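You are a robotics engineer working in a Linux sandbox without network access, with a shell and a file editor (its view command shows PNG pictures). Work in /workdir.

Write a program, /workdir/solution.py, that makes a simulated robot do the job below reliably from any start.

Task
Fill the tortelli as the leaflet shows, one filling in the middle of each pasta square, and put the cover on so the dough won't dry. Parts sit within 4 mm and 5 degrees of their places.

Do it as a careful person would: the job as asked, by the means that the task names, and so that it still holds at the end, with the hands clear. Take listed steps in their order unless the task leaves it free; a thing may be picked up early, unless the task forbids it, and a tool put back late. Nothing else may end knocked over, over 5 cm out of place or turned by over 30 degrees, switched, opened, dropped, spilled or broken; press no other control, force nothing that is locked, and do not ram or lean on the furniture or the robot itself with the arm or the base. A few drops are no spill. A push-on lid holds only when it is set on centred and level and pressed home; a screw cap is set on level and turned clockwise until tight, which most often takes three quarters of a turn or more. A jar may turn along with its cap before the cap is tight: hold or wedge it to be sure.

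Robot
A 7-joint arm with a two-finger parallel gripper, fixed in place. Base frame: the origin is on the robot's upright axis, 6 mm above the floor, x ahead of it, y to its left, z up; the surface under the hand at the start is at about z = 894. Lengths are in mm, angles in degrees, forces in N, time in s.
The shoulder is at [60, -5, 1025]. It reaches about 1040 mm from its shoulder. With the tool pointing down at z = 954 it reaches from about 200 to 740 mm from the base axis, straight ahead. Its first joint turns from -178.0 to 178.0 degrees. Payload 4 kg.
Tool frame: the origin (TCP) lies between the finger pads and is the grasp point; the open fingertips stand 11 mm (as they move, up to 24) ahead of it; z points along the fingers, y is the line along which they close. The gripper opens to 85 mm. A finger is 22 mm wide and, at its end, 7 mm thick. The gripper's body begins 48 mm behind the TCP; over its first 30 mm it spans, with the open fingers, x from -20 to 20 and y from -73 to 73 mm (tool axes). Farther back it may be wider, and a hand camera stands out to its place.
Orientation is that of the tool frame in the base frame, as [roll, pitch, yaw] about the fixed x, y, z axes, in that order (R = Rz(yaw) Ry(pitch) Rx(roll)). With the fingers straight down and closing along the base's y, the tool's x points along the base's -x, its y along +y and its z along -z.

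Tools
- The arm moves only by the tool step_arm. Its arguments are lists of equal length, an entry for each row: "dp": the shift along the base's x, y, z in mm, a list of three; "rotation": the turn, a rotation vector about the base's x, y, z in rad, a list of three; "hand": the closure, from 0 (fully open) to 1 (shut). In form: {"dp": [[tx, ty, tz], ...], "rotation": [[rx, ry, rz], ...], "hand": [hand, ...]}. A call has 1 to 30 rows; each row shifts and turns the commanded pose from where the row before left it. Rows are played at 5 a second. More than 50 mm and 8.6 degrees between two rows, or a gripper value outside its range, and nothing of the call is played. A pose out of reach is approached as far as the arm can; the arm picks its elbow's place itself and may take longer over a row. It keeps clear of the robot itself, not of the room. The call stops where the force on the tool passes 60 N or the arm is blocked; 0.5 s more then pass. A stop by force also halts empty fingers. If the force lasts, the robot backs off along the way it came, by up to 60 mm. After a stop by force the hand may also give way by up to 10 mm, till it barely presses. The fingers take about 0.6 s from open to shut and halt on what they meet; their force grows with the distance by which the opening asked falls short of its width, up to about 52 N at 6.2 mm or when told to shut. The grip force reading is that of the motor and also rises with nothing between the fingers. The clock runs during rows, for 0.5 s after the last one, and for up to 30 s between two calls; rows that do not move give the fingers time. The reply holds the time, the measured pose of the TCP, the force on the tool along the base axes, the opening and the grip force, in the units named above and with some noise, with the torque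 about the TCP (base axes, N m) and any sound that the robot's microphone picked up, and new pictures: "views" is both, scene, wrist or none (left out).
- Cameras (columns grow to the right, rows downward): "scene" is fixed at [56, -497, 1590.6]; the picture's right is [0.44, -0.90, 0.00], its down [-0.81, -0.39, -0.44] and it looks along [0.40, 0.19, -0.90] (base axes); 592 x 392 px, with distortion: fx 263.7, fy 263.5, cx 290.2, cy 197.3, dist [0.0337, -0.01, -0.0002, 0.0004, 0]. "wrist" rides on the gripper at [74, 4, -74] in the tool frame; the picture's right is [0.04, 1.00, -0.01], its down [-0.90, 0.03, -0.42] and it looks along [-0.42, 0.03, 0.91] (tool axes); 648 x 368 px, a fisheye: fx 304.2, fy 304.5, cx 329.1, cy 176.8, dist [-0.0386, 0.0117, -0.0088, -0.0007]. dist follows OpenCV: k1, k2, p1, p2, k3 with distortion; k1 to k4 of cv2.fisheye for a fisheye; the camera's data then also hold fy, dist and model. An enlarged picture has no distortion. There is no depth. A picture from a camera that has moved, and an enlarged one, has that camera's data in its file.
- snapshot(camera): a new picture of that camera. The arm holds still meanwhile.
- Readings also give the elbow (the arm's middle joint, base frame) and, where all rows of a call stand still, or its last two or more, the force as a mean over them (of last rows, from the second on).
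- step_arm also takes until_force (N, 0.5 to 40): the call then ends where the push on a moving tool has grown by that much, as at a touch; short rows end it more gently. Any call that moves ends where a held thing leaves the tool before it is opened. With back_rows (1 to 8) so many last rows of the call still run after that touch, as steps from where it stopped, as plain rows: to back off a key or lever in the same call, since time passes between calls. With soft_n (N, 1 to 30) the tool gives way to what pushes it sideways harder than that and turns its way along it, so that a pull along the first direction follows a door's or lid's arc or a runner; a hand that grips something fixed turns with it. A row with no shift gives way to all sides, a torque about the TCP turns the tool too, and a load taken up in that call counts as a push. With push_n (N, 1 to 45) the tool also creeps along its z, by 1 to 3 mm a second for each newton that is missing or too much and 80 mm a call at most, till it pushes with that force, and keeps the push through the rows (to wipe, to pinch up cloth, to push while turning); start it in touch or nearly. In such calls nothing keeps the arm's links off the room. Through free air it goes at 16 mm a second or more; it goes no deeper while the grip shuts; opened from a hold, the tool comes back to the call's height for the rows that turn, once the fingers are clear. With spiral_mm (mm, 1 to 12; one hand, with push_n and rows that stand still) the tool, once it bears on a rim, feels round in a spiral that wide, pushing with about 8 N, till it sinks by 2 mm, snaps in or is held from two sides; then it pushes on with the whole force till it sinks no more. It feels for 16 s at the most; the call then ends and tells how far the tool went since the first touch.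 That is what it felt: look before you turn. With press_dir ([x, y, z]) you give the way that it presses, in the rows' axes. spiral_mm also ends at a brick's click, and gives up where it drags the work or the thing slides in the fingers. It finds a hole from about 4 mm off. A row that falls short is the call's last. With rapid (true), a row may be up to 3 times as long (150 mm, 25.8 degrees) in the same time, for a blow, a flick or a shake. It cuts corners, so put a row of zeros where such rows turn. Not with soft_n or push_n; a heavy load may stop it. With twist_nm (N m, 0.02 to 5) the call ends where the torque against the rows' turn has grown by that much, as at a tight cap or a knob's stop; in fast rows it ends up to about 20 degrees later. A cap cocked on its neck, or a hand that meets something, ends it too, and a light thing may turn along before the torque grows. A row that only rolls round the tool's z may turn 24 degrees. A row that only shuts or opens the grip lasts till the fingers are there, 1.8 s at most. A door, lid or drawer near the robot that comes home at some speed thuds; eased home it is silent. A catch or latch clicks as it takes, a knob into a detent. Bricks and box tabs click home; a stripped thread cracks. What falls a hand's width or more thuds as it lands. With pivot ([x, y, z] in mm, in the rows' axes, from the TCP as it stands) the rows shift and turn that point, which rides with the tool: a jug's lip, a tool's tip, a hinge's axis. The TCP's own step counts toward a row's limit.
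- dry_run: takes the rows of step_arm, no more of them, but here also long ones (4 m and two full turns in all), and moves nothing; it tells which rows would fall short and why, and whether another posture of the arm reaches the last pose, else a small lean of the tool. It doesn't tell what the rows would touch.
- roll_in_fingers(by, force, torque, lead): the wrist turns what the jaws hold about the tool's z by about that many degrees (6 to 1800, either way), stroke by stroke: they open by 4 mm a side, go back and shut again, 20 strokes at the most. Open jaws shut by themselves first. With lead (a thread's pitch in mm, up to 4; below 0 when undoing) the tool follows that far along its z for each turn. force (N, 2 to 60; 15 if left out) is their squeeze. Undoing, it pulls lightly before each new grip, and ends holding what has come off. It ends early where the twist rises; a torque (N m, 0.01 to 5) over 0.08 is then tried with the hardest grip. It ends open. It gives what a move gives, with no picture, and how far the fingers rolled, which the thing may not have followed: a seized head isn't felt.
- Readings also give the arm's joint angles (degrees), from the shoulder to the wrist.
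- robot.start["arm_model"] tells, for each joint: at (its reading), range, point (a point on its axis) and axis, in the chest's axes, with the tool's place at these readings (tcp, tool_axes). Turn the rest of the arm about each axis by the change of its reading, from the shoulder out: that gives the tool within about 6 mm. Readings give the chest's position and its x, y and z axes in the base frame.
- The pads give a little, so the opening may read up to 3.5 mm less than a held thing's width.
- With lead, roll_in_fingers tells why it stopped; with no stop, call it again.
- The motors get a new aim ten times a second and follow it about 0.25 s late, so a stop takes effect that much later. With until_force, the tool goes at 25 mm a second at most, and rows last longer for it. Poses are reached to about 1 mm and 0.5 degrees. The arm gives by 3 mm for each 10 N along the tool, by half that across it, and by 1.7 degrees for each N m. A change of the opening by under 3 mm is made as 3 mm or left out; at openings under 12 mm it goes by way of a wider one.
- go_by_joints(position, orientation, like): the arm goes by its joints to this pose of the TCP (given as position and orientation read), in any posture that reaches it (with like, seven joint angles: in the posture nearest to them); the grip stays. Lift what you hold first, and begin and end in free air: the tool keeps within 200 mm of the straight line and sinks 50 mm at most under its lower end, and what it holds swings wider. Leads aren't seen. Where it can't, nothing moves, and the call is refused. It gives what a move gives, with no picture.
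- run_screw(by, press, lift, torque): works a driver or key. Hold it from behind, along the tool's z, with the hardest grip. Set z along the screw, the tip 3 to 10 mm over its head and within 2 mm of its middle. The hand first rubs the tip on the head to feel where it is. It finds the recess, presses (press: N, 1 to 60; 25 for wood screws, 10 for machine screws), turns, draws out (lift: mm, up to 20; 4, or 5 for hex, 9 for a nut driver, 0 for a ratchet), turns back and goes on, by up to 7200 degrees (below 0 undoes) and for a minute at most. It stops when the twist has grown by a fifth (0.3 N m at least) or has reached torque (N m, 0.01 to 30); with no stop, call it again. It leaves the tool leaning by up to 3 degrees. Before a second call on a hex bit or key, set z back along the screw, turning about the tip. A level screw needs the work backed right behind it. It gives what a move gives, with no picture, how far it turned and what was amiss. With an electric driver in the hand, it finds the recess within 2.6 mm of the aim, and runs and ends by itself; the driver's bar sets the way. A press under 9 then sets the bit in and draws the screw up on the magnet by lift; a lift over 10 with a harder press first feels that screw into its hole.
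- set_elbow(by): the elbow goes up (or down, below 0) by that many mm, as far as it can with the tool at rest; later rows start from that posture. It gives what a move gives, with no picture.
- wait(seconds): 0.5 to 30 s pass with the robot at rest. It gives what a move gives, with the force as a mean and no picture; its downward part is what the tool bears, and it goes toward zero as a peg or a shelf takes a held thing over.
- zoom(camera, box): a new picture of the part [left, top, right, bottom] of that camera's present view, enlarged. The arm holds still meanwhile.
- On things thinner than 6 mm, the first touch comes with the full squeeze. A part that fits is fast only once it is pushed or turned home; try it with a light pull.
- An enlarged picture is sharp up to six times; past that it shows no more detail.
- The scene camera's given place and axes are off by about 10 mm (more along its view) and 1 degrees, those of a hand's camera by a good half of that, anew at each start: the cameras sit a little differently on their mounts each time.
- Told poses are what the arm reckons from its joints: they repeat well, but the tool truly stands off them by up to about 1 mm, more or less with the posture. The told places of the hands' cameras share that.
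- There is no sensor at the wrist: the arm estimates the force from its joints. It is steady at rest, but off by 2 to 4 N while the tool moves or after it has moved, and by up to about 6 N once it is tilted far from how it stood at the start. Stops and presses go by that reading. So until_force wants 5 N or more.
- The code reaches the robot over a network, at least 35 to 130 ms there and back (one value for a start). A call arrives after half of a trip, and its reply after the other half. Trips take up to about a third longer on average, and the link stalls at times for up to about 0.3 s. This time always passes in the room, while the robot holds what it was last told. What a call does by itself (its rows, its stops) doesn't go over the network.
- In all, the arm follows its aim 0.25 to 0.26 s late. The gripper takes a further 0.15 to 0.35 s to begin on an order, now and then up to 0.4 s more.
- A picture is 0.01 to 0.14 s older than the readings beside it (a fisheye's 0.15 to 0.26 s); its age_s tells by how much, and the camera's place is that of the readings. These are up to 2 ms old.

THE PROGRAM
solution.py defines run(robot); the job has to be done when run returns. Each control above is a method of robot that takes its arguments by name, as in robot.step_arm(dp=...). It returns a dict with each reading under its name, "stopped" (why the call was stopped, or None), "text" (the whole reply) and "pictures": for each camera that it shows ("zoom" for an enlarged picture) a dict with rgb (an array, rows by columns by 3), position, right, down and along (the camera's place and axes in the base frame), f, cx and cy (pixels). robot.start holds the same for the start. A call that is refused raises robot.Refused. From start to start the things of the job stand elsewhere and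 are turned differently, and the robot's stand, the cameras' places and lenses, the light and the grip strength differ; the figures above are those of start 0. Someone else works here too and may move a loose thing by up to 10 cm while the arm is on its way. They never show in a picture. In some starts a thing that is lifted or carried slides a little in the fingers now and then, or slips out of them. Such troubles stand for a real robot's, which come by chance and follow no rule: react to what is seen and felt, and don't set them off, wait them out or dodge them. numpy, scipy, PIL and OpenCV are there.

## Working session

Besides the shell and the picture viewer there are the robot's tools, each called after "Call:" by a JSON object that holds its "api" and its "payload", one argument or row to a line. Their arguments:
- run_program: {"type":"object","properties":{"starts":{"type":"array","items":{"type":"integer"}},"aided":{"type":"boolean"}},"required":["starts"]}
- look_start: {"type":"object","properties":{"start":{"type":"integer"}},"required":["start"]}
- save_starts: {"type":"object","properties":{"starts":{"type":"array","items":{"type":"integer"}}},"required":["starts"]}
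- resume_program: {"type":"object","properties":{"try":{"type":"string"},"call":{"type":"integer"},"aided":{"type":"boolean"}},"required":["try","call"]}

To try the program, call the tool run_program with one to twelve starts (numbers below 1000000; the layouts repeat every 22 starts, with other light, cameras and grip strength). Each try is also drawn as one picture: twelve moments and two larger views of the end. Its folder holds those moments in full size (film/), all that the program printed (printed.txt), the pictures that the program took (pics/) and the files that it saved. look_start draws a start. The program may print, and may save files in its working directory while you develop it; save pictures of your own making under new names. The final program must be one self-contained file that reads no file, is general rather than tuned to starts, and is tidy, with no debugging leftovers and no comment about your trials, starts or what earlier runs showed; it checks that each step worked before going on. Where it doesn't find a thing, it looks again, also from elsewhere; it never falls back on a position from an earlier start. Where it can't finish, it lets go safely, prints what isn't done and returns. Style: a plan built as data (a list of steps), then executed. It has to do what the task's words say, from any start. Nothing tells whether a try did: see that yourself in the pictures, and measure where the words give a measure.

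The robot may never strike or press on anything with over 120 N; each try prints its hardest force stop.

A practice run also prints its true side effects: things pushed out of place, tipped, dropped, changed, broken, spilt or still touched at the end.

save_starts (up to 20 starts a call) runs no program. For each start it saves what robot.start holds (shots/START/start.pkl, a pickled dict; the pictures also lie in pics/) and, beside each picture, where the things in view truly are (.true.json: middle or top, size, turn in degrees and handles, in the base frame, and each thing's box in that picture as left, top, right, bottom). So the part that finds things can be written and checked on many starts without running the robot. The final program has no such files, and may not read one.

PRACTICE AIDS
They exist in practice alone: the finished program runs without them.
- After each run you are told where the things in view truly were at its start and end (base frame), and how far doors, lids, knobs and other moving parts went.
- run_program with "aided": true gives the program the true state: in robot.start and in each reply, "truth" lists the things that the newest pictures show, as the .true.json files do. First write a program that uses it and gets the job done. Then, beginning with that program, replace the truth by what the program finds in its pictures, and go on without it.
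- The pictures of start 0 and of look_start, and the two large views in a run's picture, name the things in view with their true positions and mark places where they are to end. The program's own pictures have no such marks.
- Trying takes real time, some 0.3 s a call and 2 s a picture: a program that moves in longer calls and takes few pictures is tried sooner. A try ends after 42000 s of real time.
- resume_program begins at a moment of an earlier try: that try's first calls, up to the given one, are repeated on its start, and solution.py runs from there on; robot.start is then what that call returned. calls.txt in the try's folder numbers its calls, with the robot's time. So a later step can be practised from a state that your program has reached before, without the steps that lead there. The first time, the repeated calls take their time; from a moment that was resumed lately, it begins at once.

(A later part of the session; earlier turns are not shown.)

```bash
cd /workdir && cat src/c_board.py src/d_leaflet.py src/e_fillings.py
```

```text
# ----------------------------------------------------------------- the board

# The set's parts keep their proportions; these are their sizes at scale 1.
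SQUARE, HALF_CUT = 68.3, 0.55
BOARD_HALF = np.array([195.0, 91.5])
RIM_WIDTH, RIM_TOP, LINER_TOP, PASTA_TOP = 7.0, 14.6, 6.3, 7.3
SCALE_RANGE = (0.75, 1.2)


@dataclass
class Board:
    """centre lies on the pasta; the green edge is on the left when facing along yaw."""
    centre: np.ndarray
    yaw: float
    scale: float

    @property
    def table(self):
        return self.centre[2] - PASTA_TOP * self.scale

    def to_base(self, points):
        return self.centre + self.scale * np.asarray(points, float) @ level_axes(self.yaw).T

    def to_own(self, points):
        return (np.asarray(points, float) - self.centre) @ level_axes(self.yaw) / self.scale

    def square(self, edge, number):
        """The middle of a pasta square, 1 to 5, in the row along the green or ochre edge."""
        side = 0.5 if edge == "green" else -0.5
        return self.to_base([(number - 3) * SQUARE, side * SQUARE, 0])

    @property
    def rim(self):
        return Rim(self.to_base([0, 0, RIM_TOP - PASTA_TOP]), self.yaw, BOARD_HALF * self.scale,
                   RIM_WIDTH * self.scale)


def pasta_mask(values):
    return (values[..., 2] > 0.6) & (values[..., 1] > 0.03) & (values[..., 1] < 0.6)


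def spot_board(picture, z):
    """The board's rough pose from the outline of its pasta, supposed at height z."""
    pitch = 3.0
    points = plane_grid(np.array([450.0, 0.0, z]), unit(0), unit(90), 600, 900, pitch)
    values, seen = picture.sample(points, picture.tints)
    mask = without_holes(smooth_mask(pasta_mask(values) & seen, cv2.MORPH_CLOSE, 3))
    best = None
    for blob in blobs(smooth_mask(mask, cv2.MORPH_OPEN, 9), 2000):
        corners = cv2.boxPoints(cv2.minAreaRect(points[blob[:, 1], blob[:, 0], :2]
                                                .astype(np.float32)))
        short, long = sorted([corners[1] - corners[0], corners[2] - corners[1]],
                             key=np.linalg.norm)
        length, width = np.linalg.norm(long), np.linalg.norm(short)
        scale, fill = length / (5 * SQUARE), len(blob) * pitch ** 2 / (length * width)
        if (SCALE_RANGE[0] < scale < SCALE_RANGE[1] and 2.0 < length / width < 2.9
                and fill > (best[0] if best else 0.55)):
            best = fill, Board(at_height(corners.mean(0), z), bearing(long), scale)


def green_edge_evidence(picture, board):
    """Above 0 where the board's left rim is greener than its right one."""
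    along = np.linspace(-0.9, 0.9, 60) * BOARD_HALF[0]
    rims = [[[x, side * (BOARD_HALF[1] - RIM_WIDTH / 2), RIM_TOP - PASTA_TOP] for x in along]
            for side in (1, -1)]
    colours, seen = picture.sample(board.to_base(rims))
    if seen.sum(1).min() < 10:
        return 0.0
    left, right = (np.median(row[ok, 1]) for row, ok in zip(tints(colours), seen))
    return float(right - left)


def grid_marks():
    """Points on the cuts and the outline of the pasta: place, normal, is it outline."""
    marks = []
    spread = np.linspace(0.12, 0.88, 7)
    for line, cell, t in itertools.product(np.arange(-2.5, 3), (-1, 0), spread):
        marks.append((line, cell + t, 0, np.sign(line), 0, 0, abs(line) > 2))
    for line, cell, t in itertools.product((-1, 0, 1), np.arange(-2.5, 2), spread):
        marks.append((cell + t, line, 0, 0, line or 1, 0, line != 0))
    marks = np.array(marks, float)
    normals, is_outline = marks[:, 3:6], marks[:, 6:]
    return marks[:, :3] * SQUARE - HALF_CUT * is_outline * normals, normals, is_outline[:, 0] > 0


GRID_PLACES, GRID_NORMALS, GRID_IS_OUTLINE = grid_marks()


def trace_grid(picture, board, search):
    """Find the grid marks near where board has them: which, their rays, how many in sight."""
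    step = max(0.2, picture.mm_per_pixel(board.centre) / 3)
    offsets = np.arange(-search - 6 * step, search + 6.5 * step, step)
    across = GRID_PLACES[:, None] + offsets[None, :, None] * GRID_NORMALS[:, None]
    along = np.cross(GRID_NORMALS, UP)[:, None]
    strips = [picture.sample(board.to_base(across + s * along)) for s in (-3, -1.5, 0, 1.5, 3)]
    colours = np.mean([strip[0] for strip in strips], 0)
    seen = np.all([strip[1] for strip in strips], (0, 2))
    values = tints(colours) - picture.cast
    cut = gaussian_filter1d(values[..., 0], 3, axis=1, order=2, mode="nearest") * 9
    light = (colours / (colours[:, :, :1].mean(1, keepdims=True) + 8)) ** GAMMA
    whiteness = light[..., 2] - light[..., 0]
    outline = gaussian_filter1d(whiteness, 3, axis=1, order=1, mode="nearest") * 3
    found, strength = peaks(np.where(GRID_IS_OUTLINE[:, None], outline, cut), offsets)
    yellow = values[:, :4, 2].mean(1) > 0.27
    which = np.flatnonzero(seen & yellow & (strength > np.where(GRID_IS_OUTLINE, 0.05, 0.015)))
    points = board.to_base(GRID_PLACES[which] + found[which, None] * GRID_NORMALS[which])
    return which, normalised(points - picture.origin), int(seen.sum())


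def grid_misses(board, which, origin, rays):
    """By how much the rays miss their grid lines."""
    points = board.to_own(meet_level(origin, rays, board.centre[2]))
    return ((points - GRID_PLACES[which]) * GRID_NORMALS[which]).sum(1)


def bare_share(picture, board):
    """How much of the pasta's supposed place, as far as it is in sight, lacks its colour."""
    points = plane_grid(np.zeros(3), unit(0), unit(90), 2.4 * SQUARE, 0.9 * SQUARE, 5)
    values, seen = picture.sample(board.to_base(points), picture.tints)
    off_middles = np.hypot(wrap(points[..., 0], SQUARE), np.abs(points[..., 1]) - SQUARE / 2)
    seen &= off_middles > 27
    return ((values[..., 2] < 0.15) & (values[..., 1] > -0.07) & seen).sum() / max(seen.sum(), 1)


def board_is_there(picture, board):
    """Does as much of the grid as is in sight lie where it should?"""
    which, rays, in_sight = trace_grid(picture, board, 5)
    agreeing = (np.abs(grid_misses(board, which, picture.origin, rays)) < 1.5).sum()
    return agreeing >= max(8, 0.3 * in_sight, 0.85 * len(which)) and bare_share(picture, board) < 0.1


def fit_board(picture, board, searches=(10, 3), fit_scale=False):
    """The board's exact pose near the given one, or None if its grid isn't there."""
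    def varied(x):
        return Board(board.centre + [x[0], x[1], 0], board.yaw + x[2],
                     board.scale * (1 + fit_scale * x[3] / 100))

    for search in searches:
        which, rays, in_sight = trace_grid(picture, board, search)
        if len(which) < 25:
            return None
        fit = least_squares(lambda x: np.append(
            grid_misses(varied(x), which, picture.origin, rays), 0.01 * x),
            np.zeros(4), loss="soft_l1", f_scale=0.3)
        board = varied(fit.x)
    slack = 1.5 if fit_scale else 0.8
    agree = which[np.abs(fit.fun[:-4]) < slack]
    both_ways = np.abs(GRID_NORMALS[agree, :2]).sum(0).min() >= 8
    fits = len(agree) > 0.5 * in_sight and both_ways and bare_share(picture, board) < 0.08
    DEBUG.update(fit=(len(which), len(agree), in_sight, both_ways, round(bare_share(picture, board), 2)))  # DEBUG
    return board if fits else None


def find_board(picture, z, scale=None):
    """The board anywhere in the picture, or None."""
    board = spot_board(picture, z)
    if board:
        board = fit_board(picture, replace(board, scale=scale or board.scale),
                          (16, 6, 3), fit_scale=scale is None)
    if board and green_edge_evidence(picture, board) < 0:
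        board.yaw = wrap(board.yaw + 180)
    return board


def calibrate(sightings, board):
    """Adjust the hand camera's mount and the board to pictures from several poses.

    A sighting is a picture with the grid marks and rays found in it. Returns the
    camera's shift and turn in its own axes, the board, and the remaining scatter.
    """
    def unpack(x):
        turn = Rotation.from_rotvec(x[3:6], degrees=True).as_matrix()
        return x[:3], turn, Board(board.centre + x[6:9], board.yaw + x[9],
                                  board.scale * (1 + x[10] / 100))

    def misses(x):
        shift, turn, adjusted = unpack(x)
        parts = []
        for (picture, which, rays), stray in zip(sightings, x[11:].reshape(-1, 6)):
            wobble = Rotation.from_rotvec(stray[3:], degrees=True).as_matrix()
            parts.append(grid_misses(
                adjusted, which, picture.origin + picture.axes @ shift + stray[:3],
                rays @ (wobble @ picture.axes @ turn @ picture.axes.T).T))
        return np.concatenate(parts)

    spread = np.array([5.0] * 3 + [0.6] * 3 + [100.0] * 5
                      + ([0.4] * 3 + [0.05] * 3) * len(sightings))

    def weighed(x):
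        miss = misses(x) / 0.3
        return np.append(miss / (1 + miss ** 2) ** 0.4, x / spread)

    x = least_squares(weighed, np.zeros(len(spread)), x_scale=np.minimum(spread, 1)).x
    return (*unpack(x), float(np.median(np.abs(misses(x)))))


# --------------------------------------------------------------- the leaflet

# Places on the sheet, in widths: to the right of its middle, and up from its foot.
SHEET_LEAN, SHEET_HEIGHT, SHEET_DEPTH = 30.0, 0.73, 0.46
PANEL_PITCH, DRAWING_HEIGHT = 0.319, 0.459
DRAWINGS = np.array([[n * PANEL_PITCH, DRAWING_HEIGHT] for n in (-1, 0, 1)])
ICONS = DRAWINGS + [0.121, 0.164]


@dataclass
class Leaflet:
    """foot is the middle of the sheet's lower edge, which runs to the right along yaw."""
    foot: np.ndarray
    yaw: float
    width: float

    @property
    def axes(self):
        """To the right, up the sheet, out of the sheet."""
        lean = np.radians(SHEET_LEAN)
        up = np.sin(lean) * unit(self.yaw + 90) + np.cos(lean) * UP
        out = np.cos(lean) * unit(self.yaw - 90) + np.sin(lean) * UP
        return np.column_stack([unit(self.yaw), up, out])

    def to_base(self, places):
        return self.foot + self.width * np.asarray(places, float)[..., :2] @ self.axes[:, :2].T

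    @property
    def sheet(self):
        return self.to_base(list(itertools.product(np.linspace(-0.51, 0.51, 9),
                                                   np.linspace(-0.01, SHEET_HEIGHT, 7))))

    def distance(self, points):
        """How far points are from the leaflet and its stand; below 0 inside."""
        right, up, out = np.moveaxis((points - self.foot) @ self.axes, -1, 0)
        beyond = [np.abs(right) - self.width / 2, up - SHEET_HEIGHT * self.width, out]
        return np.linalg.norm(np.maximum(beyond, 0), axis=0) + np.minimum(np.max(beyond, 0), 0)

    def wall_distance(self, points):
        """How far points are in front of the stand's back, behind which the wall may be."""
        return SHEET_DEPTH * self.width - (points - self.foot) @ unit(self.yaw + 90)


def find_leaflet(picture, table):
    """The leaflet, known by its three coloured drawings and their icons, or None."""
    yellow = picture.tints[..., 2]
    window = np.ones((int(picture.focal[0] / 7),) * 2, np.uint8)
    paper = cv2.morphologyEx(cv2.GaussianBlur(yellow, (0, 0), 2), cv2.MORPH_OPEN, window)
    mask = smooth_mask((yellow - paper > 0.2) & (picture.usable > 0), cv2.MORPH_CLOSE, 3)
    spots = sorted(blobs(mask, 12), key=len, reverse=True)[:60]
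    if len(spots) < 5:
        return None
    middles = np.array([spot.mean(0) for spot in spots])
    rays = picture.rays(middles)
    marks = np.vstack([DRAWINGS, ICONS[1:]])
    rise = DRAWING_HEIGHT * np.cos(np.radians(SHEET_LEAN))
    best = None
    for pair in itertools.permutations(np.flatnonzero(rays[:25, 2] < -0.1), 2):
        left, right = (rays[n] / -rays[n, 2] for n in pair)
        width_per_drop = np.linalg.norm(right - left) / (2 * PANEL_PITCH)
        drop = (picture.origin[2] - table) / (1 + rise * width_per_drop)
        leaflet = Leaflet(np.zeros(3), bearing(right - left), drop * width_per_drop)
        if not 300 < leaflet.width < 560:
            continue
        middle = picture.origin + drop * (left + right) / 2
        leaflet.foot = middle - leaflet.to_base(DRAWINGS[1])
        if (picture.origin - middle) @ leaflet.axes[:, 2] < 0:
            continue
        gaps = np.linalg.norm(picture.pixels(leaflet.to_base(marks))[:, None] - middles, axis=2)
        areas = np.array([len(spots[n]) for n in gaps.argmin(1)])
        miss = gaps.min(1).max() * picture.mm_per_pixel(middle) / leaflet.width
        if areas[:3].min() > 2 * areas[3:].max() and miss < (best[0] if best else 0.04):
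            best = miss, leaflet


def read_leaflet(picture, leaflet):
    """The leaflet's filling steps in their order, each as (kind, edge); None if unclear."""
    pitch = 0.0015

    def patch(place, half_width, half_height):
        grid = plane_grid(np.zeros(3), unit(0), unit(90), half_width, half_height, pitch)[..., :2]
        colours, seen = picture.sample(leaflet.to_base(grid + place))
        return grid, tints(cv2.GaussianBlur(colours, (0, 0), 1)), seen.mean()

    icons = [patch(place, 0.012, 0.012) for place in ICONS[1:]]
    panels = [patch(place, 0.15, 0.115) for place in DRAWINGS]
    if min(seen for _, _, seen in icons + panels) < 0.9:
        return None
    redness = [np.median(values[..., 1]) for _, values, _ in icons]
    if abs(redness[0] - redness[1]) < 0.15:
        return None
    kinds = ["spinach", "chickpea"][::1 if redness[0] < redness[1] else -1]

    def strongest(tint):
        return grid[tint > max(0.05, 0.55 * np.percentile(tint, 99.8))]

    grid = panels[0][0]
    empty, *filled = (values - np.median(values, (0, 1)) for _, values, _ in panels)
    pasta, green_edge = grid[pasta_mask(empty)], strongest(-empty[..., 1])
    arrows = [strongest(values[..., 1] - 0.3 * values[..., 2]) for values in filled]
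    if min(map(len, [pasta, green_edge, *arrows])) < 20:
        return None
    across = np.linalg.svd(green_edge - green_edge.mean(0), full_matrices=False)[2][1]
    across *= np.sign((green_edge.mean(0) - pasta.mean(0)) @ across)
    nearer_green = (np.median(arrows[0] @ across) - np.median(arrows[1] @ across))
    if abs(nearer_green) < 0.015:
        return None
    return list(zip(kinds, ["green", "ochre"][::1 if nearer_green > 0 else -1]))


# ----------------------------------------------- the fillings and their tray

# From above a filling looks like a ball whose centre lies FILLING_HEART over its foot.
FILLING_RADIUS, FILLING_HEART = 15.0, 6.0
TRAY_FLOOR, TRAY_RIM_TOP, TRAY_WALL = 4.0, 12.5, 3.5
TRAY_LENGTHS, TRAY_WIDTHS = (235, 350), (120, 190)


@dataclass(eq=False)
class Filling:
    kind: str
    foot: np.ndarray


def kind_masks(values):
    red, yellow = values[..., 1], values[..., 2]
    return {"spinach": (red < -0.08) & (yellow > 0.15),
            "chickpea": (red > -0.04) & (red < 0.21) & (yellow > 0.27) & (yellow < 0.82)}


def outline_filling(picture, heart, radius):
    """The kind of the filling that shows near heart and the ray to its centre, or None."""
    directions, steps = spokes(np.arange(0, 360, 7.5)), np.arange(0.3, 1.42, 0.03) * radius
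    for _ in range(2):
        plane = picture.plane_through(heart)
        values, seen = picture.sample(heart + steps[:, None] * (directions @ plane)[:, None],
                                      picture.tints)
        hues = np.stack([values[..., 1], np.exp(-values[..., 2])], -1)
        unlike = np.linalg.norm(hues - np.median(hues[:, :8], (0, 1)), axis=2)
        found, strength = peaks(gaussian_filter1d(unlike, 2, axis=1, order=1), steps)
        clear = seen.all(1) & (strength > 0.008)
        if clear.sum() < 28:
            return None
        shift, size, agreeing = fit_circle(found[clear, None] * directions[clear], radius,
                                           max(1.0, picture.mm_per_pixel(heart)))
        heart = heart + shift @ plane
    own = np.median(values[:, :12], (0, 1))
    DEBUG.update(size=size/radius, agreeing=agreeing, own=own)  # DEBUG
    kinds = [kind for kind, fits in kind_masks(own).items() if fits]
    if kinds and agreeing >= 26 and 0.85 < size / radius < 1.15:
        return kinds[0], normalised(heart - picture.origin)
    return None

DEBUG = {}  # DEBUG

def find_fillings(picture, scale, floor_at, likely=()):
    """The fillings in a picture; floor_at gives the height of what lies under a place."""
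    radius, heart, pitch = FILLING_RADIUS * scale, FILLING_HEART * scale, 2.0
    z = floor_at(picture.origin) + heart
    reach = 1.3 * (picture.origin[2] - z)
    points = plane_grid(at_height(picture.origin, z), unit(0), unit(90), reach, reach, pitch)
    values, seen = picture.sample(points, picture.tints)
    guesses = []
    for mask in kind_masks(values).values():
        mask = smooth_mask(mask & seen, cv2.MORPH_CLOSE, 3).astype(np.uint8)
        depth = cv2.GaussianBlur(cv2.distanceTransform(mask, cv2.DIST_L2, 5), (0, 0), 1) * pitch
        is_peak = depth == cv2.dilate(depth, np.ones((9, 9)))
        guesses += list(points[is_peak & (depth > 0.45 * radius) & (depth < 1.4 * radius)])
    fillings = []
    for guess in guesses[:60] + [place + heart * UP for place in likely]:
        if any(flat_distance(guess, other.foot) < radius for other in fillings):
            continue
        outline = outline_filling(picture, guess, radius)
        if outline:
            kind, ray = outline
            foot = meet_level(picture.origin, ray, floor_at(guess) + heart) - heart * UP
            if all(flat_distance(foot, other.foot) > radius for other in fillings):
                fillings.append(Filling(kind, foot))
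    return fillings


def disc_tints(picture, heart, radius):
    """The tints that show within a radius of a point, as far as they are in sight."""
    disc = np.linspace(0.3, 1, 4)[:, None, None] * radius * spokes(np.arange(0, 360, 20))
    values, seen = picture.sample(heart + disc @ picture.plane_through(heart), picture.tints)
    return values[seen]


def shows_filling(picture, kind, heart):
    fitting = kind_masks(disc_tints(picture, heart, 0.6 * FILLING_RADIUS))[kind]
    return fitting.sum() > 0.8 * len(fitting)


def shows_pasta(picture, foot):
    """Is the middle of a square as yellow as the pasta around it? This tells under the cover too."""
    middle, around = (disc_tints(picture, foot + FILLING_HEART * UP, share * FILLING_RADIUS)[:, 2]
                      for share in (0.7, 2.0))
    if len(middle) < 50 or len(around) < 50:
        return False
    pasta = np.percentile(around, 80)
    return pasta > 0.25 and np.mean(middle > 0.9 * pasta) > 0.25


def best_pair(profile, offsets, spans):
    """The two offsets, a span apart, at which a profile is highest, and their score."""
    apart = offsets[None, :] - offsets[:, None]
    strength = np.sqrt(np.maximum(profile, 0))
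    scores = np.outer(strength, strength) * ((apart > spans[0]) & (apart < spans[1]))
    return offsets[list(np.unravel_index(scores.argmax(), scores.shape))], scores.max()


def find_tray(picture, near, table):
    """The tray's rim, which shows as a thin dark and yellowish line, or None."""
    pitch, reach = 1.5, 270
    offsets = np.arange(-reach, reach + pitch / 2, pitch)
    centre = at_height(near, table + TRAY_RIM_TOP)
    values, seen = picture.sample(plane_grid(centre, unit(0), unit(90), reach, reach, pitch),
                                  picture.tints)
    lines = cv2.morphologyEx(values[..., 2] - 0.3 * values[..., 0], cv2.MORPH_TOPHAT,
                             cv2.getStructuringElement(cv2.MORPH_ELLIPSE, (11, 11)))
    lines = (np.clip(lines - 0.03, 0, 0.25) * seen).astype(np.float32)

    def rectangle(yaw):
        turn = cv2.getRotationMatrix2D((reach / pitch,) * 2, float(yaw), 1)
        turned = cv2.warpAffine(lines, turn, lines.shape)
        sides, _ = best_pair(turned[:, np.abs(offsets) < 130].mean(1), offsets, TRAY_WIDTHS)
        along = turned[(offsets > sides[0]) & (offsets < sides[1])].sum(0) * pitch / 150
        ends, end_score = best_pair(along, offsets, TRAY_LENGTHS)
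        across = turned[:, (offsets > ends[0]) & (offsets < ends[1])].sum(1) * pitch / 290
        sides, side_score = best_pair(across, offsets, TRAY_WIDTHS)
        return np.sqrt(side_score * end_score), yaw, (along, ends), (across, sides)

    def outer_face(profile, line, outward):
        places = line + outward * np.arange(0, 9, 0.25)
        heights = np.interp(places, offsets, profile)
        return places[np.argmax(heights < 0.6 * heights[0])]

    yaw = max(map(rectangle, np.arange(0, 180, 2)))[1]
    score, yaw, *both = max(map(rectangle, yaw + np.arange(-2, 2.1, 0.25)))
    DEBUG.update(score=score)
    if score < 0.08:
        return None
    faces = np.array([[outer_face(profile, line, outward) for line, outward in zip(pair, (-1, 1))]
                      for profile, pair in both])
    return Rim(centre + level_axes(yaw)[:, :2] @ faces.mean(1), yaw,
               (faces[:, 1] - faces[:, 0]) / 2 + 1, TRAY_WALL)
```

```bash
cd /workdir && cat src/f_cover.py src/g_arm.py src/h_bench.py
```

```text
# ----------------------------------------------------------------- the cover

COVER_HALF = np.array([185.5, 81.5])
COVER_TOP, KNOB_TOP, KNOB_RADIUS = 42.0, 68.3, 14.3
# Where the edges of the clear cover show: inside its outline, and under the knob's top.
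COVER_EDGES = [(0.8, 27.5), (1.9, KNOB_TOP)]
# The knob's head and the flange under it: depth under the top, and radius.
KNOB_PROFILE = np.array([[depth, KNOB_RADIUS] for depth in np.linspace(1.1, 11.8, 8)]
                        + [[24.4, 12.3]])
# The power of the brightness at which a blurred edge of the knob is steepest in its true place.
KNOB_EDGE_GAMMA = 1.6


@dataclass
class Cover:
    """knob is the middle of the knob's top; the cover's length runs along yaw."""
    knob: np.ndarray
    yaw: float
    scale: float
    tilt: tuple = (0.0, 0.0)

    @property
    def levelled_knob(self):
        """Where the knob would be if the cover were set level about the middle of its foot."""
        upright = KNOB_TOP * self.scale * UP
        turn = Rotation.from_euler("xyz", [*self.tilt, self.yaw], degrees=True)
        return self.knob - turn.apply(upright) + upright

    @property
    def rim(self):
        top = self.knob - (KNOB_TOP - COVER_TOP) * self.scale * UP
        return Rim(top, self.yaw, COVER_HALF * self.scale, COVER_HALF[1] * self.scale)


def trace_knob(picture, top, scale):
    """The rays that graze a dark knob whose top is about at the given place."""
    middle = top - 11 * scale * UP
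    directions = spokes(np.arange(0, 360, 5)) @ picture.plane_through(middle)
    steps = np.arange(6, 30, 0.15) * scale
    blur = max(0.25, picture.mm_per_pixel(top)) / (steps[1] - steps[0])
    colours, seen = picture.sample(middle + steps[:, None] * directions[:, None])
    light = np.minimum(colours.mean(2) / (np.median(colours[:, :15]) + 8), 5) ** KNOB_EDGE_GAMMA
    found, strength = peaks(gaussian_filter1d(light, blur, axis=1, order=1) * blur, steps)
    clear = (strength > 0.1) & (seen | (steps > found[:, None] + 0.5)).all(1)
    return middle + found[clear, None] * directions[clear] - picture.origin


def fit_knob(picture, top, scale):
    """The middle of the top of a dark knob that shows near a place, or None.

    The size of its outline tells how far away it is.
    """
    depths, radii = KNOB_PROFILE.T * scale

    def misses(place):
        hits = meet_level(picture.origin, rays[:, None], place[2] - depths[:, None])
        return (np.linalg.norm((hits - place)[..., :2], axis=2) - radii).min(1)

    supposed = np.linalg.norm(top - picture.origin)
    slack = max(0.3, 0.6 * picture.mm_per_pixel(top))
    for spread in (3.0, 2 * slack, slack / 2):
        rays = trace_knob(picture, top, scale)
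        if len(rays) < 20:
            return None
        top = least_squares(lambda place: np.append(misses(place), 0.02 * (place - top)), top,
                            loss="cauchy", f_scale=spread).x
        if not 0.7 < np.linalg.norm(top - picture.origin) / supposed < 1.3:
            return None
    agreeing = (np.abs(misses(top)) < slack).sum()
    DEBUG.update(knob=(agreeing, len(rays)), rays=rays, misses=misses(top))  # DEBUG
    return top if agreeing >= max(20, 0.55 * len(rays)) else None


def find_knobs(picture, lowest, scale):
    """The tops of the black knobs in a picture that are at about this height or a little over."""
    radius, pitch, reach = KNOB_RADIUS * scale, 2.5, 2.2 * (picture.origin[2] - lowest)
    points = plane_grid(at_height(picture.origin, lowest - radius / 2), unit(0), unit(90),
                        reach, reach, pitch)
    values, seen = picture.sample(points, picture.tints)
    window = cv2.getStructuringElement(cv2.MORPH_ELLIPSE, (int(4 * radius / pitch) | 1,) * 2)
    darkness = cv2.morphologyEx(values[..., 0], cv2.MORPH_BLACKHAT, window)
    black = seen & (darkness > 0.35) & ~kind_masks(values)["spinach"]
    tops = []
    for blob in blobs(smooth_mask(black, cv2.MORPH_OPEN, 5), 2 * (radius / pitch) ** 2):
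        if np.ptp(blob, axis=0).max() * pitch < 6 * radius:
            middle = points[blob[:, 1], blob[:, 0]].mean(0)
            top = fit_knob(picture, at_height(middle, lowest), scale)
            if top is not None and -30 < top[2] - lowest < 55:
                tops.append(top)
    return sorted(tops, key=lambda top: abs(top[2] - lowest))


def cover_edges(outward):
    """Points beside the cover's upper and lower edge, from its knob: pieces by points by 3."""
    pieces = []
    for (inset, depth), turn in itertools.product(COVER_EDGES, (0, 90, 180, 270)):
        across, along = COVER_HALF[::-1 if turn % 180 else 1]
        places = np.linspace(12 - along, along - 12, 6 * round(along / 18)).reshape(-1, 6, 1)
        pieces.append((across - inset + outward) * unit(turn) + places * unit(turn + 90)
                      - depth * UP)
    return np.concatenate(pieces)


def fit_cover(picture, knob, scale, expected_yaw=None):
    """The cover, level or a little tilted, whose faint edges frame a knob best; and how well."""
    values = picture.tints * np.float32([1, 5, 3])
    if expected_yaw is None:
        yaws, expected, doubt = np.arange(0, 180, 1.5), np.zeros(3), [0.3, 0.3, 0]
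    else:
        yaws, expected, doubt = expected_yaw + np.arange(-12, 13), [0, 0, expected_yaw], 0.3

    def framing(angles, width):
        blurred = cv2.GaussianBlur(values, (0, 0), 0.5 * width / picture.mm_per_pixel(knob))
        turns = Rotation.from_euler("xyz", angles, degrees=True).inv().as_matrix()
        sides = scale * np.array([cover_edges(width), cover_edges(-width)])
        both, seen = picture.sample(knob + sides.reshape(-1, 3) @ turns, blurred)
        shape = (len(angles), *sides.shape[:3], -1)
        steps = np.diff(both.reshape(shape), axis=1)[:, 0] * seen.reshape(shape).all(1)
        contrast = np.linalg.norm(np.clip(steps, -0.15, 0.15).mean(2), axis=2)
        return (np.tanh((contrast / 0.16) ** 2).sum(1)
                - np.linalg.norm((angles - expected) * doubt, axis=1))

    def refined(angles):
        around = np.array(list(itertools.product(range(-2, 3), repeat=3))) * [2, 1, 1]
        for step, width in ((0.6, 3.0), (0.3, 2.0), (0.15, 1.5), (0.07, 1.5)):
            scores = framing(angles + step * around, width)
            angles = angles + step * around[scores.argmax()]
        return scores.max(), angles[2], angles[0], angles[1]

    rough = np.array(list(itertools.product((-3, 0, 3), np.arange(-4.5, 5, 1.5), yaws)))
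    rough_scores = np.concatenate([framing(part, 4.0) for part in np.split(rough, 21)])
    score, yaw, *tilt = max(map(refined, rough[np.argsort(-rough_scores)[:4]]))
    DEBUG.update(tilt=np.round(tilt, 1), score=round(score - np.median(rough_scores), 1))  # DEBUG
    return Cover(knob, float(yaw), scale, tuple(tilt)), float(score - np.median(rough_scores))


# ------------------------------------------------------------------- the arm

# Balls that enclose the hand, its camera and the wrist: centre (tool frame) and radius.
HAND_BALLS = np.array([[0, 25, -5, 32], [0, -25, -5, 32], [0, 42, -60, 36], [0, -42, -60, 36],
                       [84, 0, -86, 42], [0, 0, -110, 55], [0, 0, -180, 80], [0, 0, -300, 65]],
                      float)
IDLE_GRIP_FORCE = 0.4


class Arm:
    """Moves the hand and knows which poses it can take."""

    def __init__(self, robot):
        self.robot = robot
        self.opening, self.gripped_at = FULL_GAP, None
        self.note(robot.start)
        model = robot.start["arm_model"]
        shoulder, elbow, wrist = np.array(model["point"], float)[[1, 3, 5]]
        self.shoulder = np.array(robot.start["chest position"]) + at_height(
            model["point"][0], shoulder[2])
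        self.upper = np.linalg.norm(elbow - shoulder)
        self.fore = np.linalg.norm(wrist - elbow)
        self.hand = np.linalg.norm(model["tcp"] - wrist)

    def note(self, reply):
        self.axes = Rotation.from_euler("xyz", reply["orientation"], degrees=True).as_matrix()
        self.pose = Pose(np.array(reply["position"], float), bearing(self.axes[:, 1]) + 90,
                         np.degrees(np.arctan2(self.axes[2, 0], -self.axes[2, 2])))
        self.joints = np.array(reply["joint angles"], float)
        self.gap, self.grip_force = reply["finger_gap"], reply["grip_force"]

    def azimuth(self, point):
        return bearing(point - self.shoulder)

    def posture(self, pose):
        """The joint angles that reach a pose with the elbow up, or None."""
        axes = pose.axes
        wrist = pose.at - self.hand * axes[:, 2] - self.shoulder
        span, radius = np.linalg.norm(wrist), np.hypot(wrist[0], wrist[1])
        if not 290 < span < self.upper + self.fore - 8 or radius < 170:
            return None

        def corner(a, b, opposite):
            return np.arccos((a * a + b * b - opposite * opposite) / (2 * a * b))

        tilt = np.arctan2(radius, wrist[2]) - corner(self.upper, span, self.fore)
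        fold = np.pi - corner(self.upper, self.fore, span)
        forearm = level_axes(bearing(wrist)) @ Rotation.from_euler("y", tilt + fold).as_matrix()
        hand = forearm.T @ axes * [-1, -1, 1]
        twist, roll = np.arctan2(hand[1, 2], hand[0, 2]), np.arctan2(hand[2, 1], -hand[2, 0])
        bend = np.arccos(np.clip(hand[2, 2], -1, 1))
        return np.array([bearing(wrist), *np.degrees([tilt, 0, fold, -twist, bend, -roll])])

    def between(self, start, end, share):
        """A pose on the straight way from start to end; the camera never swings inward."""
        inner, outer = self.azimuth(start.at), self.azimuth(end.at)
        wound = self.joints[6] if start is self.pose else 0.0
        off_radial = wound + wrap(start.heading - inner - wound)
        turn = wrap(end.heading - outer) - off_radial + wrap(outer - inner)
        return Pose(start.at + share * (end.at - start.at), start.heading + share * turn,
                    start.lean + share * (end.lean - start.lean))

    def rows(self, poses):
        """The shift and the turn from each pose to the next, beginning where the hand is."""
        places = np.array([self.pose.at] + [pose.at for pose in poses])
        turns = Rotation.from_matrix(np.array([self.axes] + [pose.axes for pose in poses]))
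        return np.hstack([np.diff(places, axis=0), (turns[1:] * turns[:-1].inv()).as_rotvec()])

    def order(self, rows):
        closure = float(np.clip(1 - self.opening / FULL_GAP, 0, 1))
        return dict(dp=rows[:, :3].tolist(), rotation=rows[:, 3:].tolist(),
                    hand=[closure] * len(rows))

    def play(self, poses, **options):
        """Go through poses, one a row. False if the arm was stopped on the way."""
        rows = self.rows(poses)
        lengths = np.linalg.norm(rows.reshape(-1, 2, 3), axis=2) / [48.0, np.radians(8.2)]
        parts = lengths.max(1).astype(int) + 1
        rows = np.repeat(rows / parts[:, None], parts, axis=0)
        for first in range(0, len(rows), 30):
            reply = self.robot.step_arm(**self.order(rows[first:first + 30]), **options)
            self.note(reply)
            if reply["stopped"]:
                return False
        return True

    def move(self, goal, speed=200.0):
        """Ease to a pose in a straight line and come to rest. True if it was reached."""
        start, end = self.pose, self.between(self.pose, goal, 1)
        turn = np.hypot(end.heading - start.heading, end.lean - start.lean)
        count = int(5 * max(np.linalg.norm(end.at - start.at), 5 * turn) / speed) + 2
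        paces = np.array([0.5] + [1.0] * (count - 2) + [0.5])
        poses = [self.between(start, goal, share) for share in np.cumsum(paces) / paces.sum()]
        return self.play(poses + [goal]) and self.is_at(goal)

    def is_at(self, goal):
        return (np.linalg.norm(self.pose.at - goal.at) < 5
                and np.abs(self.axes - goal.axes).max() < 0.05)

    def feel(self, goal, speed=10.0, force=5.0):
        """Creep to a pose. True if the hand touched something before it got there."""
        start = self.pose
        count = int(5 * np.linalg.norm(goal.at - start.at) / speed) + 1
        poses = [self.between(start, goal, n / count) for n in range(1, count + 1)]
        return not self.play(poses, until_force=force)

    def set_opening(self, opening):
        self.opening = opening
        self.note(self.robot.step_arm(**self.order(np.zeros((1, 6)))))
        self.gripped_at = opening if self.holds() else None

    def rise(self, by):
        return self.move(self.pose.shifted(by * UP), 150)

    def holds(self):
        return self.grip_force > IDLE_GRIP_FORCE and self.gap > 12

    def rest(self):
        self.note(self.robot.wait(seconds=0.5))

    def tool_at(self, joints):
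        """The place and axes of the tool at these joint angles."""
        model = self.robot.start["arm_model"]
        place, axes = np.array(model["tcp"]), Rotation.from_matrix(np.transpose(model["tool_axes"]))
        chain = zip(model["point"], model["axis"], joints - np.array(model["at"]))
        for point, axis, change in reversed(list(chain)):
            turn = Rotation.from_rotvec(change * np.array(axis), degrees=True)
            place, axes = point + turn.apply(place - point), turn * axes
        return place + self.robot.start["chest position"], axes

    def turn_joints(self, joints, halvings=2):
        """Go through free air to these joint angles, by halves if the whole way is refused."""
        place, axes = self.tool_at(joints)
        try:
            self.note(self.robot.go_by_joints(
                position=place.tolist(), like=joints.tolist(),
                orientation=axes.as_euler("xyz", degrees=True).tolist()))
            return True
        except self.robot.Refused:
            middle = (self.joints + joints) / 2
            stays_high = self.tool_at(middle)[0][2] > min(place[2], self.pose.at[2]) - 50
            return (halvings > 0 and stays_high and self.turn_joints(middle, halvings - 1)
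                    and self.turn_joints(joints, halvings - 1))

    def swing(self, goal):
        """Go through free air to about this pose, and arrive with the elbow up."""
        return self.turn_joints(self.posture(goal)) or self.move(goal)

    def raise_elbow(self):
        """Bring the elbow back up if it has drifted to one side."""
        if abs(self.joints[2]) > 30 and self.joints[1] > 20:
            try:
                self.note(self.robot.set_elbow(by=100))
            except self.robot.Refused:
                pass


class Eye:
    """The hand's camera, with the correction of its mount once that is known."""

    def __init__(self, robot, arm):
        self.robot, self.arm = robot, arm
        self.shift, self.turn = np.zeros(3), np.eye(3)
        self.mount = Picture(robot.start["pictures"]["wrist"])
        self.mount.origin = (self.mount.origin - arm.pose.at) @ arm.axes
        self.mount.axes = arm.axes.T @ self.mount.axes

    def develop(self, data):
        """Correct a picture's camera and blank out the fingers."""
        picture = Picture(data)
        picture.origin = picture.origin + picture.axes @ self.shift
        picture.axes = picture.axes @ self.turn
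        inner, tip = self.arm.gap / 2, fingertip_reach(self.arm.gap)
        pad = [(12.5, inner - 1, tip + 1.5), (12.5, inner + 10, tip + 1.5),
               (12.5, inner - 1, tip - 40), (12.5, inner + 20, tip - 40)]
        links = [(20, inner - 4, tip - 37), (20, inner + 32, tip - 37), (20, 0, -50), (38, 0, -75),
                 (20, 78, -75)]
        for part, side in itertools.product((pad, links), (1, -1)):
            corners = np.vstack([np.multiply(part, [face, side, 1]) for face in (1, -1)])
            picture.hide(self.arm.pose.at + corners @ self.arm.axes.T)
        return picture

    def look(self):
        return self.develop(self.robot.snapshot(camera="wrist")["pictures"]["wrist"])

    def zoom(self, target, size):
        """An enlarged picture, size wide, around target; it comes out square for any box."""
        mount, target = self.mount, (target - self.arm.pose.at) @ self.arm.axes
        ends = mount.pixels(target + np.outer([-size / 2, size / 2], mount.axes[:, 0]))
        widest = mount.middle[0] + 0.8 * mount.focal[0] * np.array([-1, 1])
        left, right = np.clip(ends[:, 0], widest[0] + [0, 40], widest[1] - [40, 0])
        row = np.clip(ends[:, 1].mean(), 12, len(mount.usable) - 12)
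        box = [int(value) for value in (left, row - 12, right, row + 12)]
        return self.develop(self.robot.zoom(camera="wrist", box=box)["pictures"]["zoom"])

    def aimed(self, target, distance, heading, lean, above_axis):
        """The pose that shows target from this distance, above the picture's middle."""
        angle = np.radians(above_axis)
        sight = self.mount.axes @ [0, -np.sin(angle), np.cos(angle)]
        return Pose.putting(self.mount.origin + distance * sight, target, heading, lean)


# ------------------------------------------------ finding the way on the bench

ROUGH_TABLE = 894.0

# Where the board is seen from to calibrate: distance, heading off the radial, lean.
CALIBRATION_VIEWS = [(320, 0, 25), (300, 0, 50), (230, 75, 25), (170, 0, 15), (230, -75, 25),
                     (230, 0, 0)]


class Bench:
    """What is known of the bench, and the moves and looks that keep it up to date."""

    def __init__(self, robot):
        self.robot = robot
        self.arm = Arm(robot)
        self.eye = Eye(robot, self.arm)
        self.board = self.leaflet = self.tray = None
        self.fillings = []

    @property
    def table(self):
        return self.board.table if self.board else ROUGH_TABLE

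    @property
    def rims(self):
        return [self.board.rim, self.tray] if self.tray else [self.board.rim]

    def room_around(self, pose):
        """The least distance from the hand to the leaflet and the wall."""
        if self.leaflet is None:
            return np.inf
        centres = pose.to_base(HAND_BALLS[:, :3])
        nearest = np.minimum(self.leaflet.distance(centres), self.leaflet.wall_distance(centres))
        return float((nearest - HAND_BALLS[:, 3]).min())

    def allows(self, pose, margin=15.0):
        joints = self.arm.posture(pose)
        return joints is not None and joints[5] < 110 and self.room_around(pose) > margin

    def is_easy(self, pose, margin=15.0):
        """Allowed, and well away from the postures in which the arm's joints whirl."""
        if not self.allows(pose, margin):
            return False
        joints = self.arm.posture(pose)
        return joints[1] > 4 and joints[5] > 14 and abs(joints[4]) < 50 and abs(joints[6]) < 125

    def travel(self, goal, speed=200.0):
        """Move to a pose, bending the way towards the robot where the leaflet is in it."""
        self.arm.raise_elbow()
        arm, start = self.arm, self.arm.pose
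        margin = min(20, self.room_around(start) - 2, self.room_around(goal) - 2)

        def is_free(route):
            return all(self.allows(arm.between(a, b, share), margin)
                       for a, b in zip([start] + route, route)
                       for share in np.linspace(0.1, 0.95, 10))

        middle = arm.between(start, goal, 0.5)
        inward = -unit(arm.azimuth(middle.at))
        routes = [[goal]] + [[middle.shifted(inward * by), goal] for by in (50, 100, 160, -50)]
        routes += [[start.shifted(inward * by), goal.shifted(inward * by), goal]
                   for by in (80, 160)]
        route = next(filter(is_free, routes), None)
        return route is not None and all(arm.move(pose, speed) for pose in route)

    def view(self, target, distance, off_radial=0, lean=25):
        """Bring the camera to the easy viewpoint that is nearest to the one asked."""
        def cost(choice):
            turn, other_lean, above_axis, farther = choice
            return (0.6 * abs(turn) + abs(other_lean - lean) + 0.7 * abs(above_axis - 8)
                    + 0.5 * farther)

        choices = itertools.product(range(-60, 61, 10), range(0, 76, 5), (0, 8, 16), (0, 50, 100))
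        heading, failures = self.arm.azimuth(target) + off_radial, 0
        for turn, other_lean, above_axis, farther in sorted(choices, key=cost):
            pose = self.eye.aimed(target, distance + farther, heading + turn, other_lean,
                                  above_axis)
            if pose.at[2] > max(target[2] + 45, self.table + 75) and self.is_easy(pose, 30):
                if self.travel(pose):
                    return
                failures += 1
                if failures == 4:
                    break
        raise GiveUp("there is no viewpoint that the arm can reach")

    def overlook(self, azimuth, lean=55):
        """Hold the camera high, where it sees much of the bench. True if it got there."""
        wrist = self.arm.shoulder + 345 * unit(azimuth) + 430 * UP
        arrived = self.arm.swing(Pose.putting([0, 0, -self.arm.hand], wrist, azimuth, lean))
        self.arm.rest()
        return arrived

    def back_off(self):
        """Draw the hand up and back, and give the arm its usual posture again."""
        pose = self.arm.pose
        lacking = self.table + 190 - pose.at[2]
        if lacking > 0:
            self.arm.move(pose.shifted(lacking * (UP - at_height(pose.axes[:, 2], 0))))
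        self.overlook(self.arm.azimuth(pose.at), 35)

    def let_go(self):
        """Set down whatever is held, and take the open hand away."""
        arm = self.arm
        if arm.opening == arm.gripped_at:
            arm.feel(replace(arm.pose, at=at_height(arm.pose.at, self.table + 20)), 20, 6)
            arm.set_opening(arm.gap + 10)
            arm.rise(50)
        arm.opening = FULL_GAP
        self.back_off()

    def overviews(self, azimuths, lean):
        """Pictures from high up, in one direction after another."""
        return (self.eye.look() for azimuth in azimuths if self.overlook(azimuth, lean))

    def scene(self):
        return Picture(self.robot.snapshot(camera="scene")["pictures"]["scene"])

    def spot_board(self):
        """Get the board's rough place from the fixed camera, or else by looking around."""
        z = self.table + PASTA_TOP
        for picture in itertools.chain([self.scene()], self.overviews((0, -40, 40, -80, 80), 25)):
            board = spot_board(picture, z)
            if board:
                return board
        raise GiveUp("the board is nowhere to be seen")

    def leaflet_sightings(self):
        """Look for the leaflet from one place after another, pausing wherever it shows."""
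        ahead = self.arm.azimuth(self.board.centre)
        for lean in (55, 68):
            for picture in self.overviews(ahead + np.array([0, 20, -20, 45, -45]), lean):
                leaflet = find_leaflet(picture, self.table)
                if leaflet:
                    self.leaflet = leaflet
                    yield leaflet

    def locate_leaflet(self):
        next(self.leaflet_sightings(), None)

    def read_leaflet(self):
        for leaflet in self.leaflet_sightings():
            middle = leaflet.to_base([0, 0.5])
            self.overlook(self.arm.azimuth(middle))
            picture = self.eye.zoom(middle, 1.25 * leaflet.width)
            steps = read_leaflet(picture, find_leaflet(picture, self.table) or leaflet)
            if steps:
                return steps
        raise GiveUp("the leaflet can't be read")

    def calibrate(self):
        """Measure the board, the bench's height and the camera's mount together."""
        for _ in range(3):
            sightings, board = [], self.board
            for distance, off_radial, lean in CALIBRATION_VIEWS:
                self.view(board.centre, distance, off_radial, lean)
                picture = self.eye.look()
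                seen = (sightings and fit_board(picture, board, (22, 8, 3), fit_scale=True)
                        or find_board(picture, board.centre[2]))
                if not seen:
                    continue
                if not sightings:
                    board = seen
                sightings.append((picture, *trace_grid(picture, seen, 4)[:2]))
                if len(sightings) > 1:
                    shift, turn, board, scatter = calibrate(sightings, board)
            if len(sightings) >= 5 and scatter < 0.3:
                self.eye.shift, self.eye.turn = shift, turn
                self.board = board
                print('CAL', shift.round(1), Rotation.from_matrix(turn).as_rotvec(degrees=True).round(2), board, scatter, [len(s[1]) for s in sightings])  # DEBUG
                return
            self.board = self.spot_board()
        raise GiveUp("the board can't be measured")

    def past_leaflet(self, picture):
        picture.hide(self.leaflet.sheet)
        return picture

    def floor_at(self, point):
        if self.board.rim.beyond(point) < 0:
            return self.board.centre[2]
        if self.tray and self.tray.beyond(point) < 0:
            return self.table + TRAY_FLOOR
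        return self.table

    def sweep(self, lean):
        """Pictures of the whole bench from high up, beginning where the hand is."""
        ahead, here = self.arm.azimuth(self.board.centre), self.arm.azimuth(self.arm.pose.at)
        azimuths = sorted(ahead + np.arange(-75, 76, 25),
                          key=lambda azimuth: abs(azimuth - ahead) + abs(azimuth - here) / 10)
        return map(self.past_leaflet,
                   self.overviews([azimuth for azimuth in azimuths if abs(azimuth) < 100], lean))

    def track_board(self, picture):
        """Update the board from a picture. False if it isn't about where it was."""
        board = fit_board(picture, self.board)
        self.board = board or self.board
        return board is not None or board_is_there(picture, self.board)

    def relocate_board(self):
        self.view(self.board.centre, 330)
        for picture in itertools.chain([self.eye.zoom(self.board.centre, 620)], self.sweep(25)):
            board = (fit_board(picture, self.board)
                     or find_board(picture, self.board.centre[2], self.board.scale))
            if board:
                self.board = board
                return self.note_fillings(picture)
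        raise GiveUp("the board is nowhere to be seen")

    def note_fillings(self, picture, likely=()):
        """Update the list of fillings from a picture, and return those that it shows."""
        found = find_fillings(picture, self.board.scale, self.floor_at,
                              [*likely, *(filling.foot for filling in self.fillings)])

        def is_outdated(foot):
            ring = foot + 25 * spokes(np.arange(0, 360, 30)) @ np.eye(2, 3)
            steep = flat_distance(foot, picture.origin) < 0.7 * (picture.origin[2] - foot[2])
            return (steep and picture.sample(ring[None])[1].all()
                    or any(flat_distance(foot, other.foot) < 22 for other in found))

        self.fillings = found + [old for old in self.fillings if not is_outdated(old.foot)]
        return found

    def survey(self, place, distance=300):
        """Look down on a place and note the board, the tray and the fillings there."""
        self.view(place, distance)
        picture = self.past_leaflet(self.eye.zoom(place, 1.6 * distance))
        if self.board.rim.beyond(place) < 0:
            if not self.track_board(picture):
                return self.relocate_board()
        else:
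            self.tray = find_tray(picture, place, self.table) or self.tray
        return self.note_fillings(picture)
```

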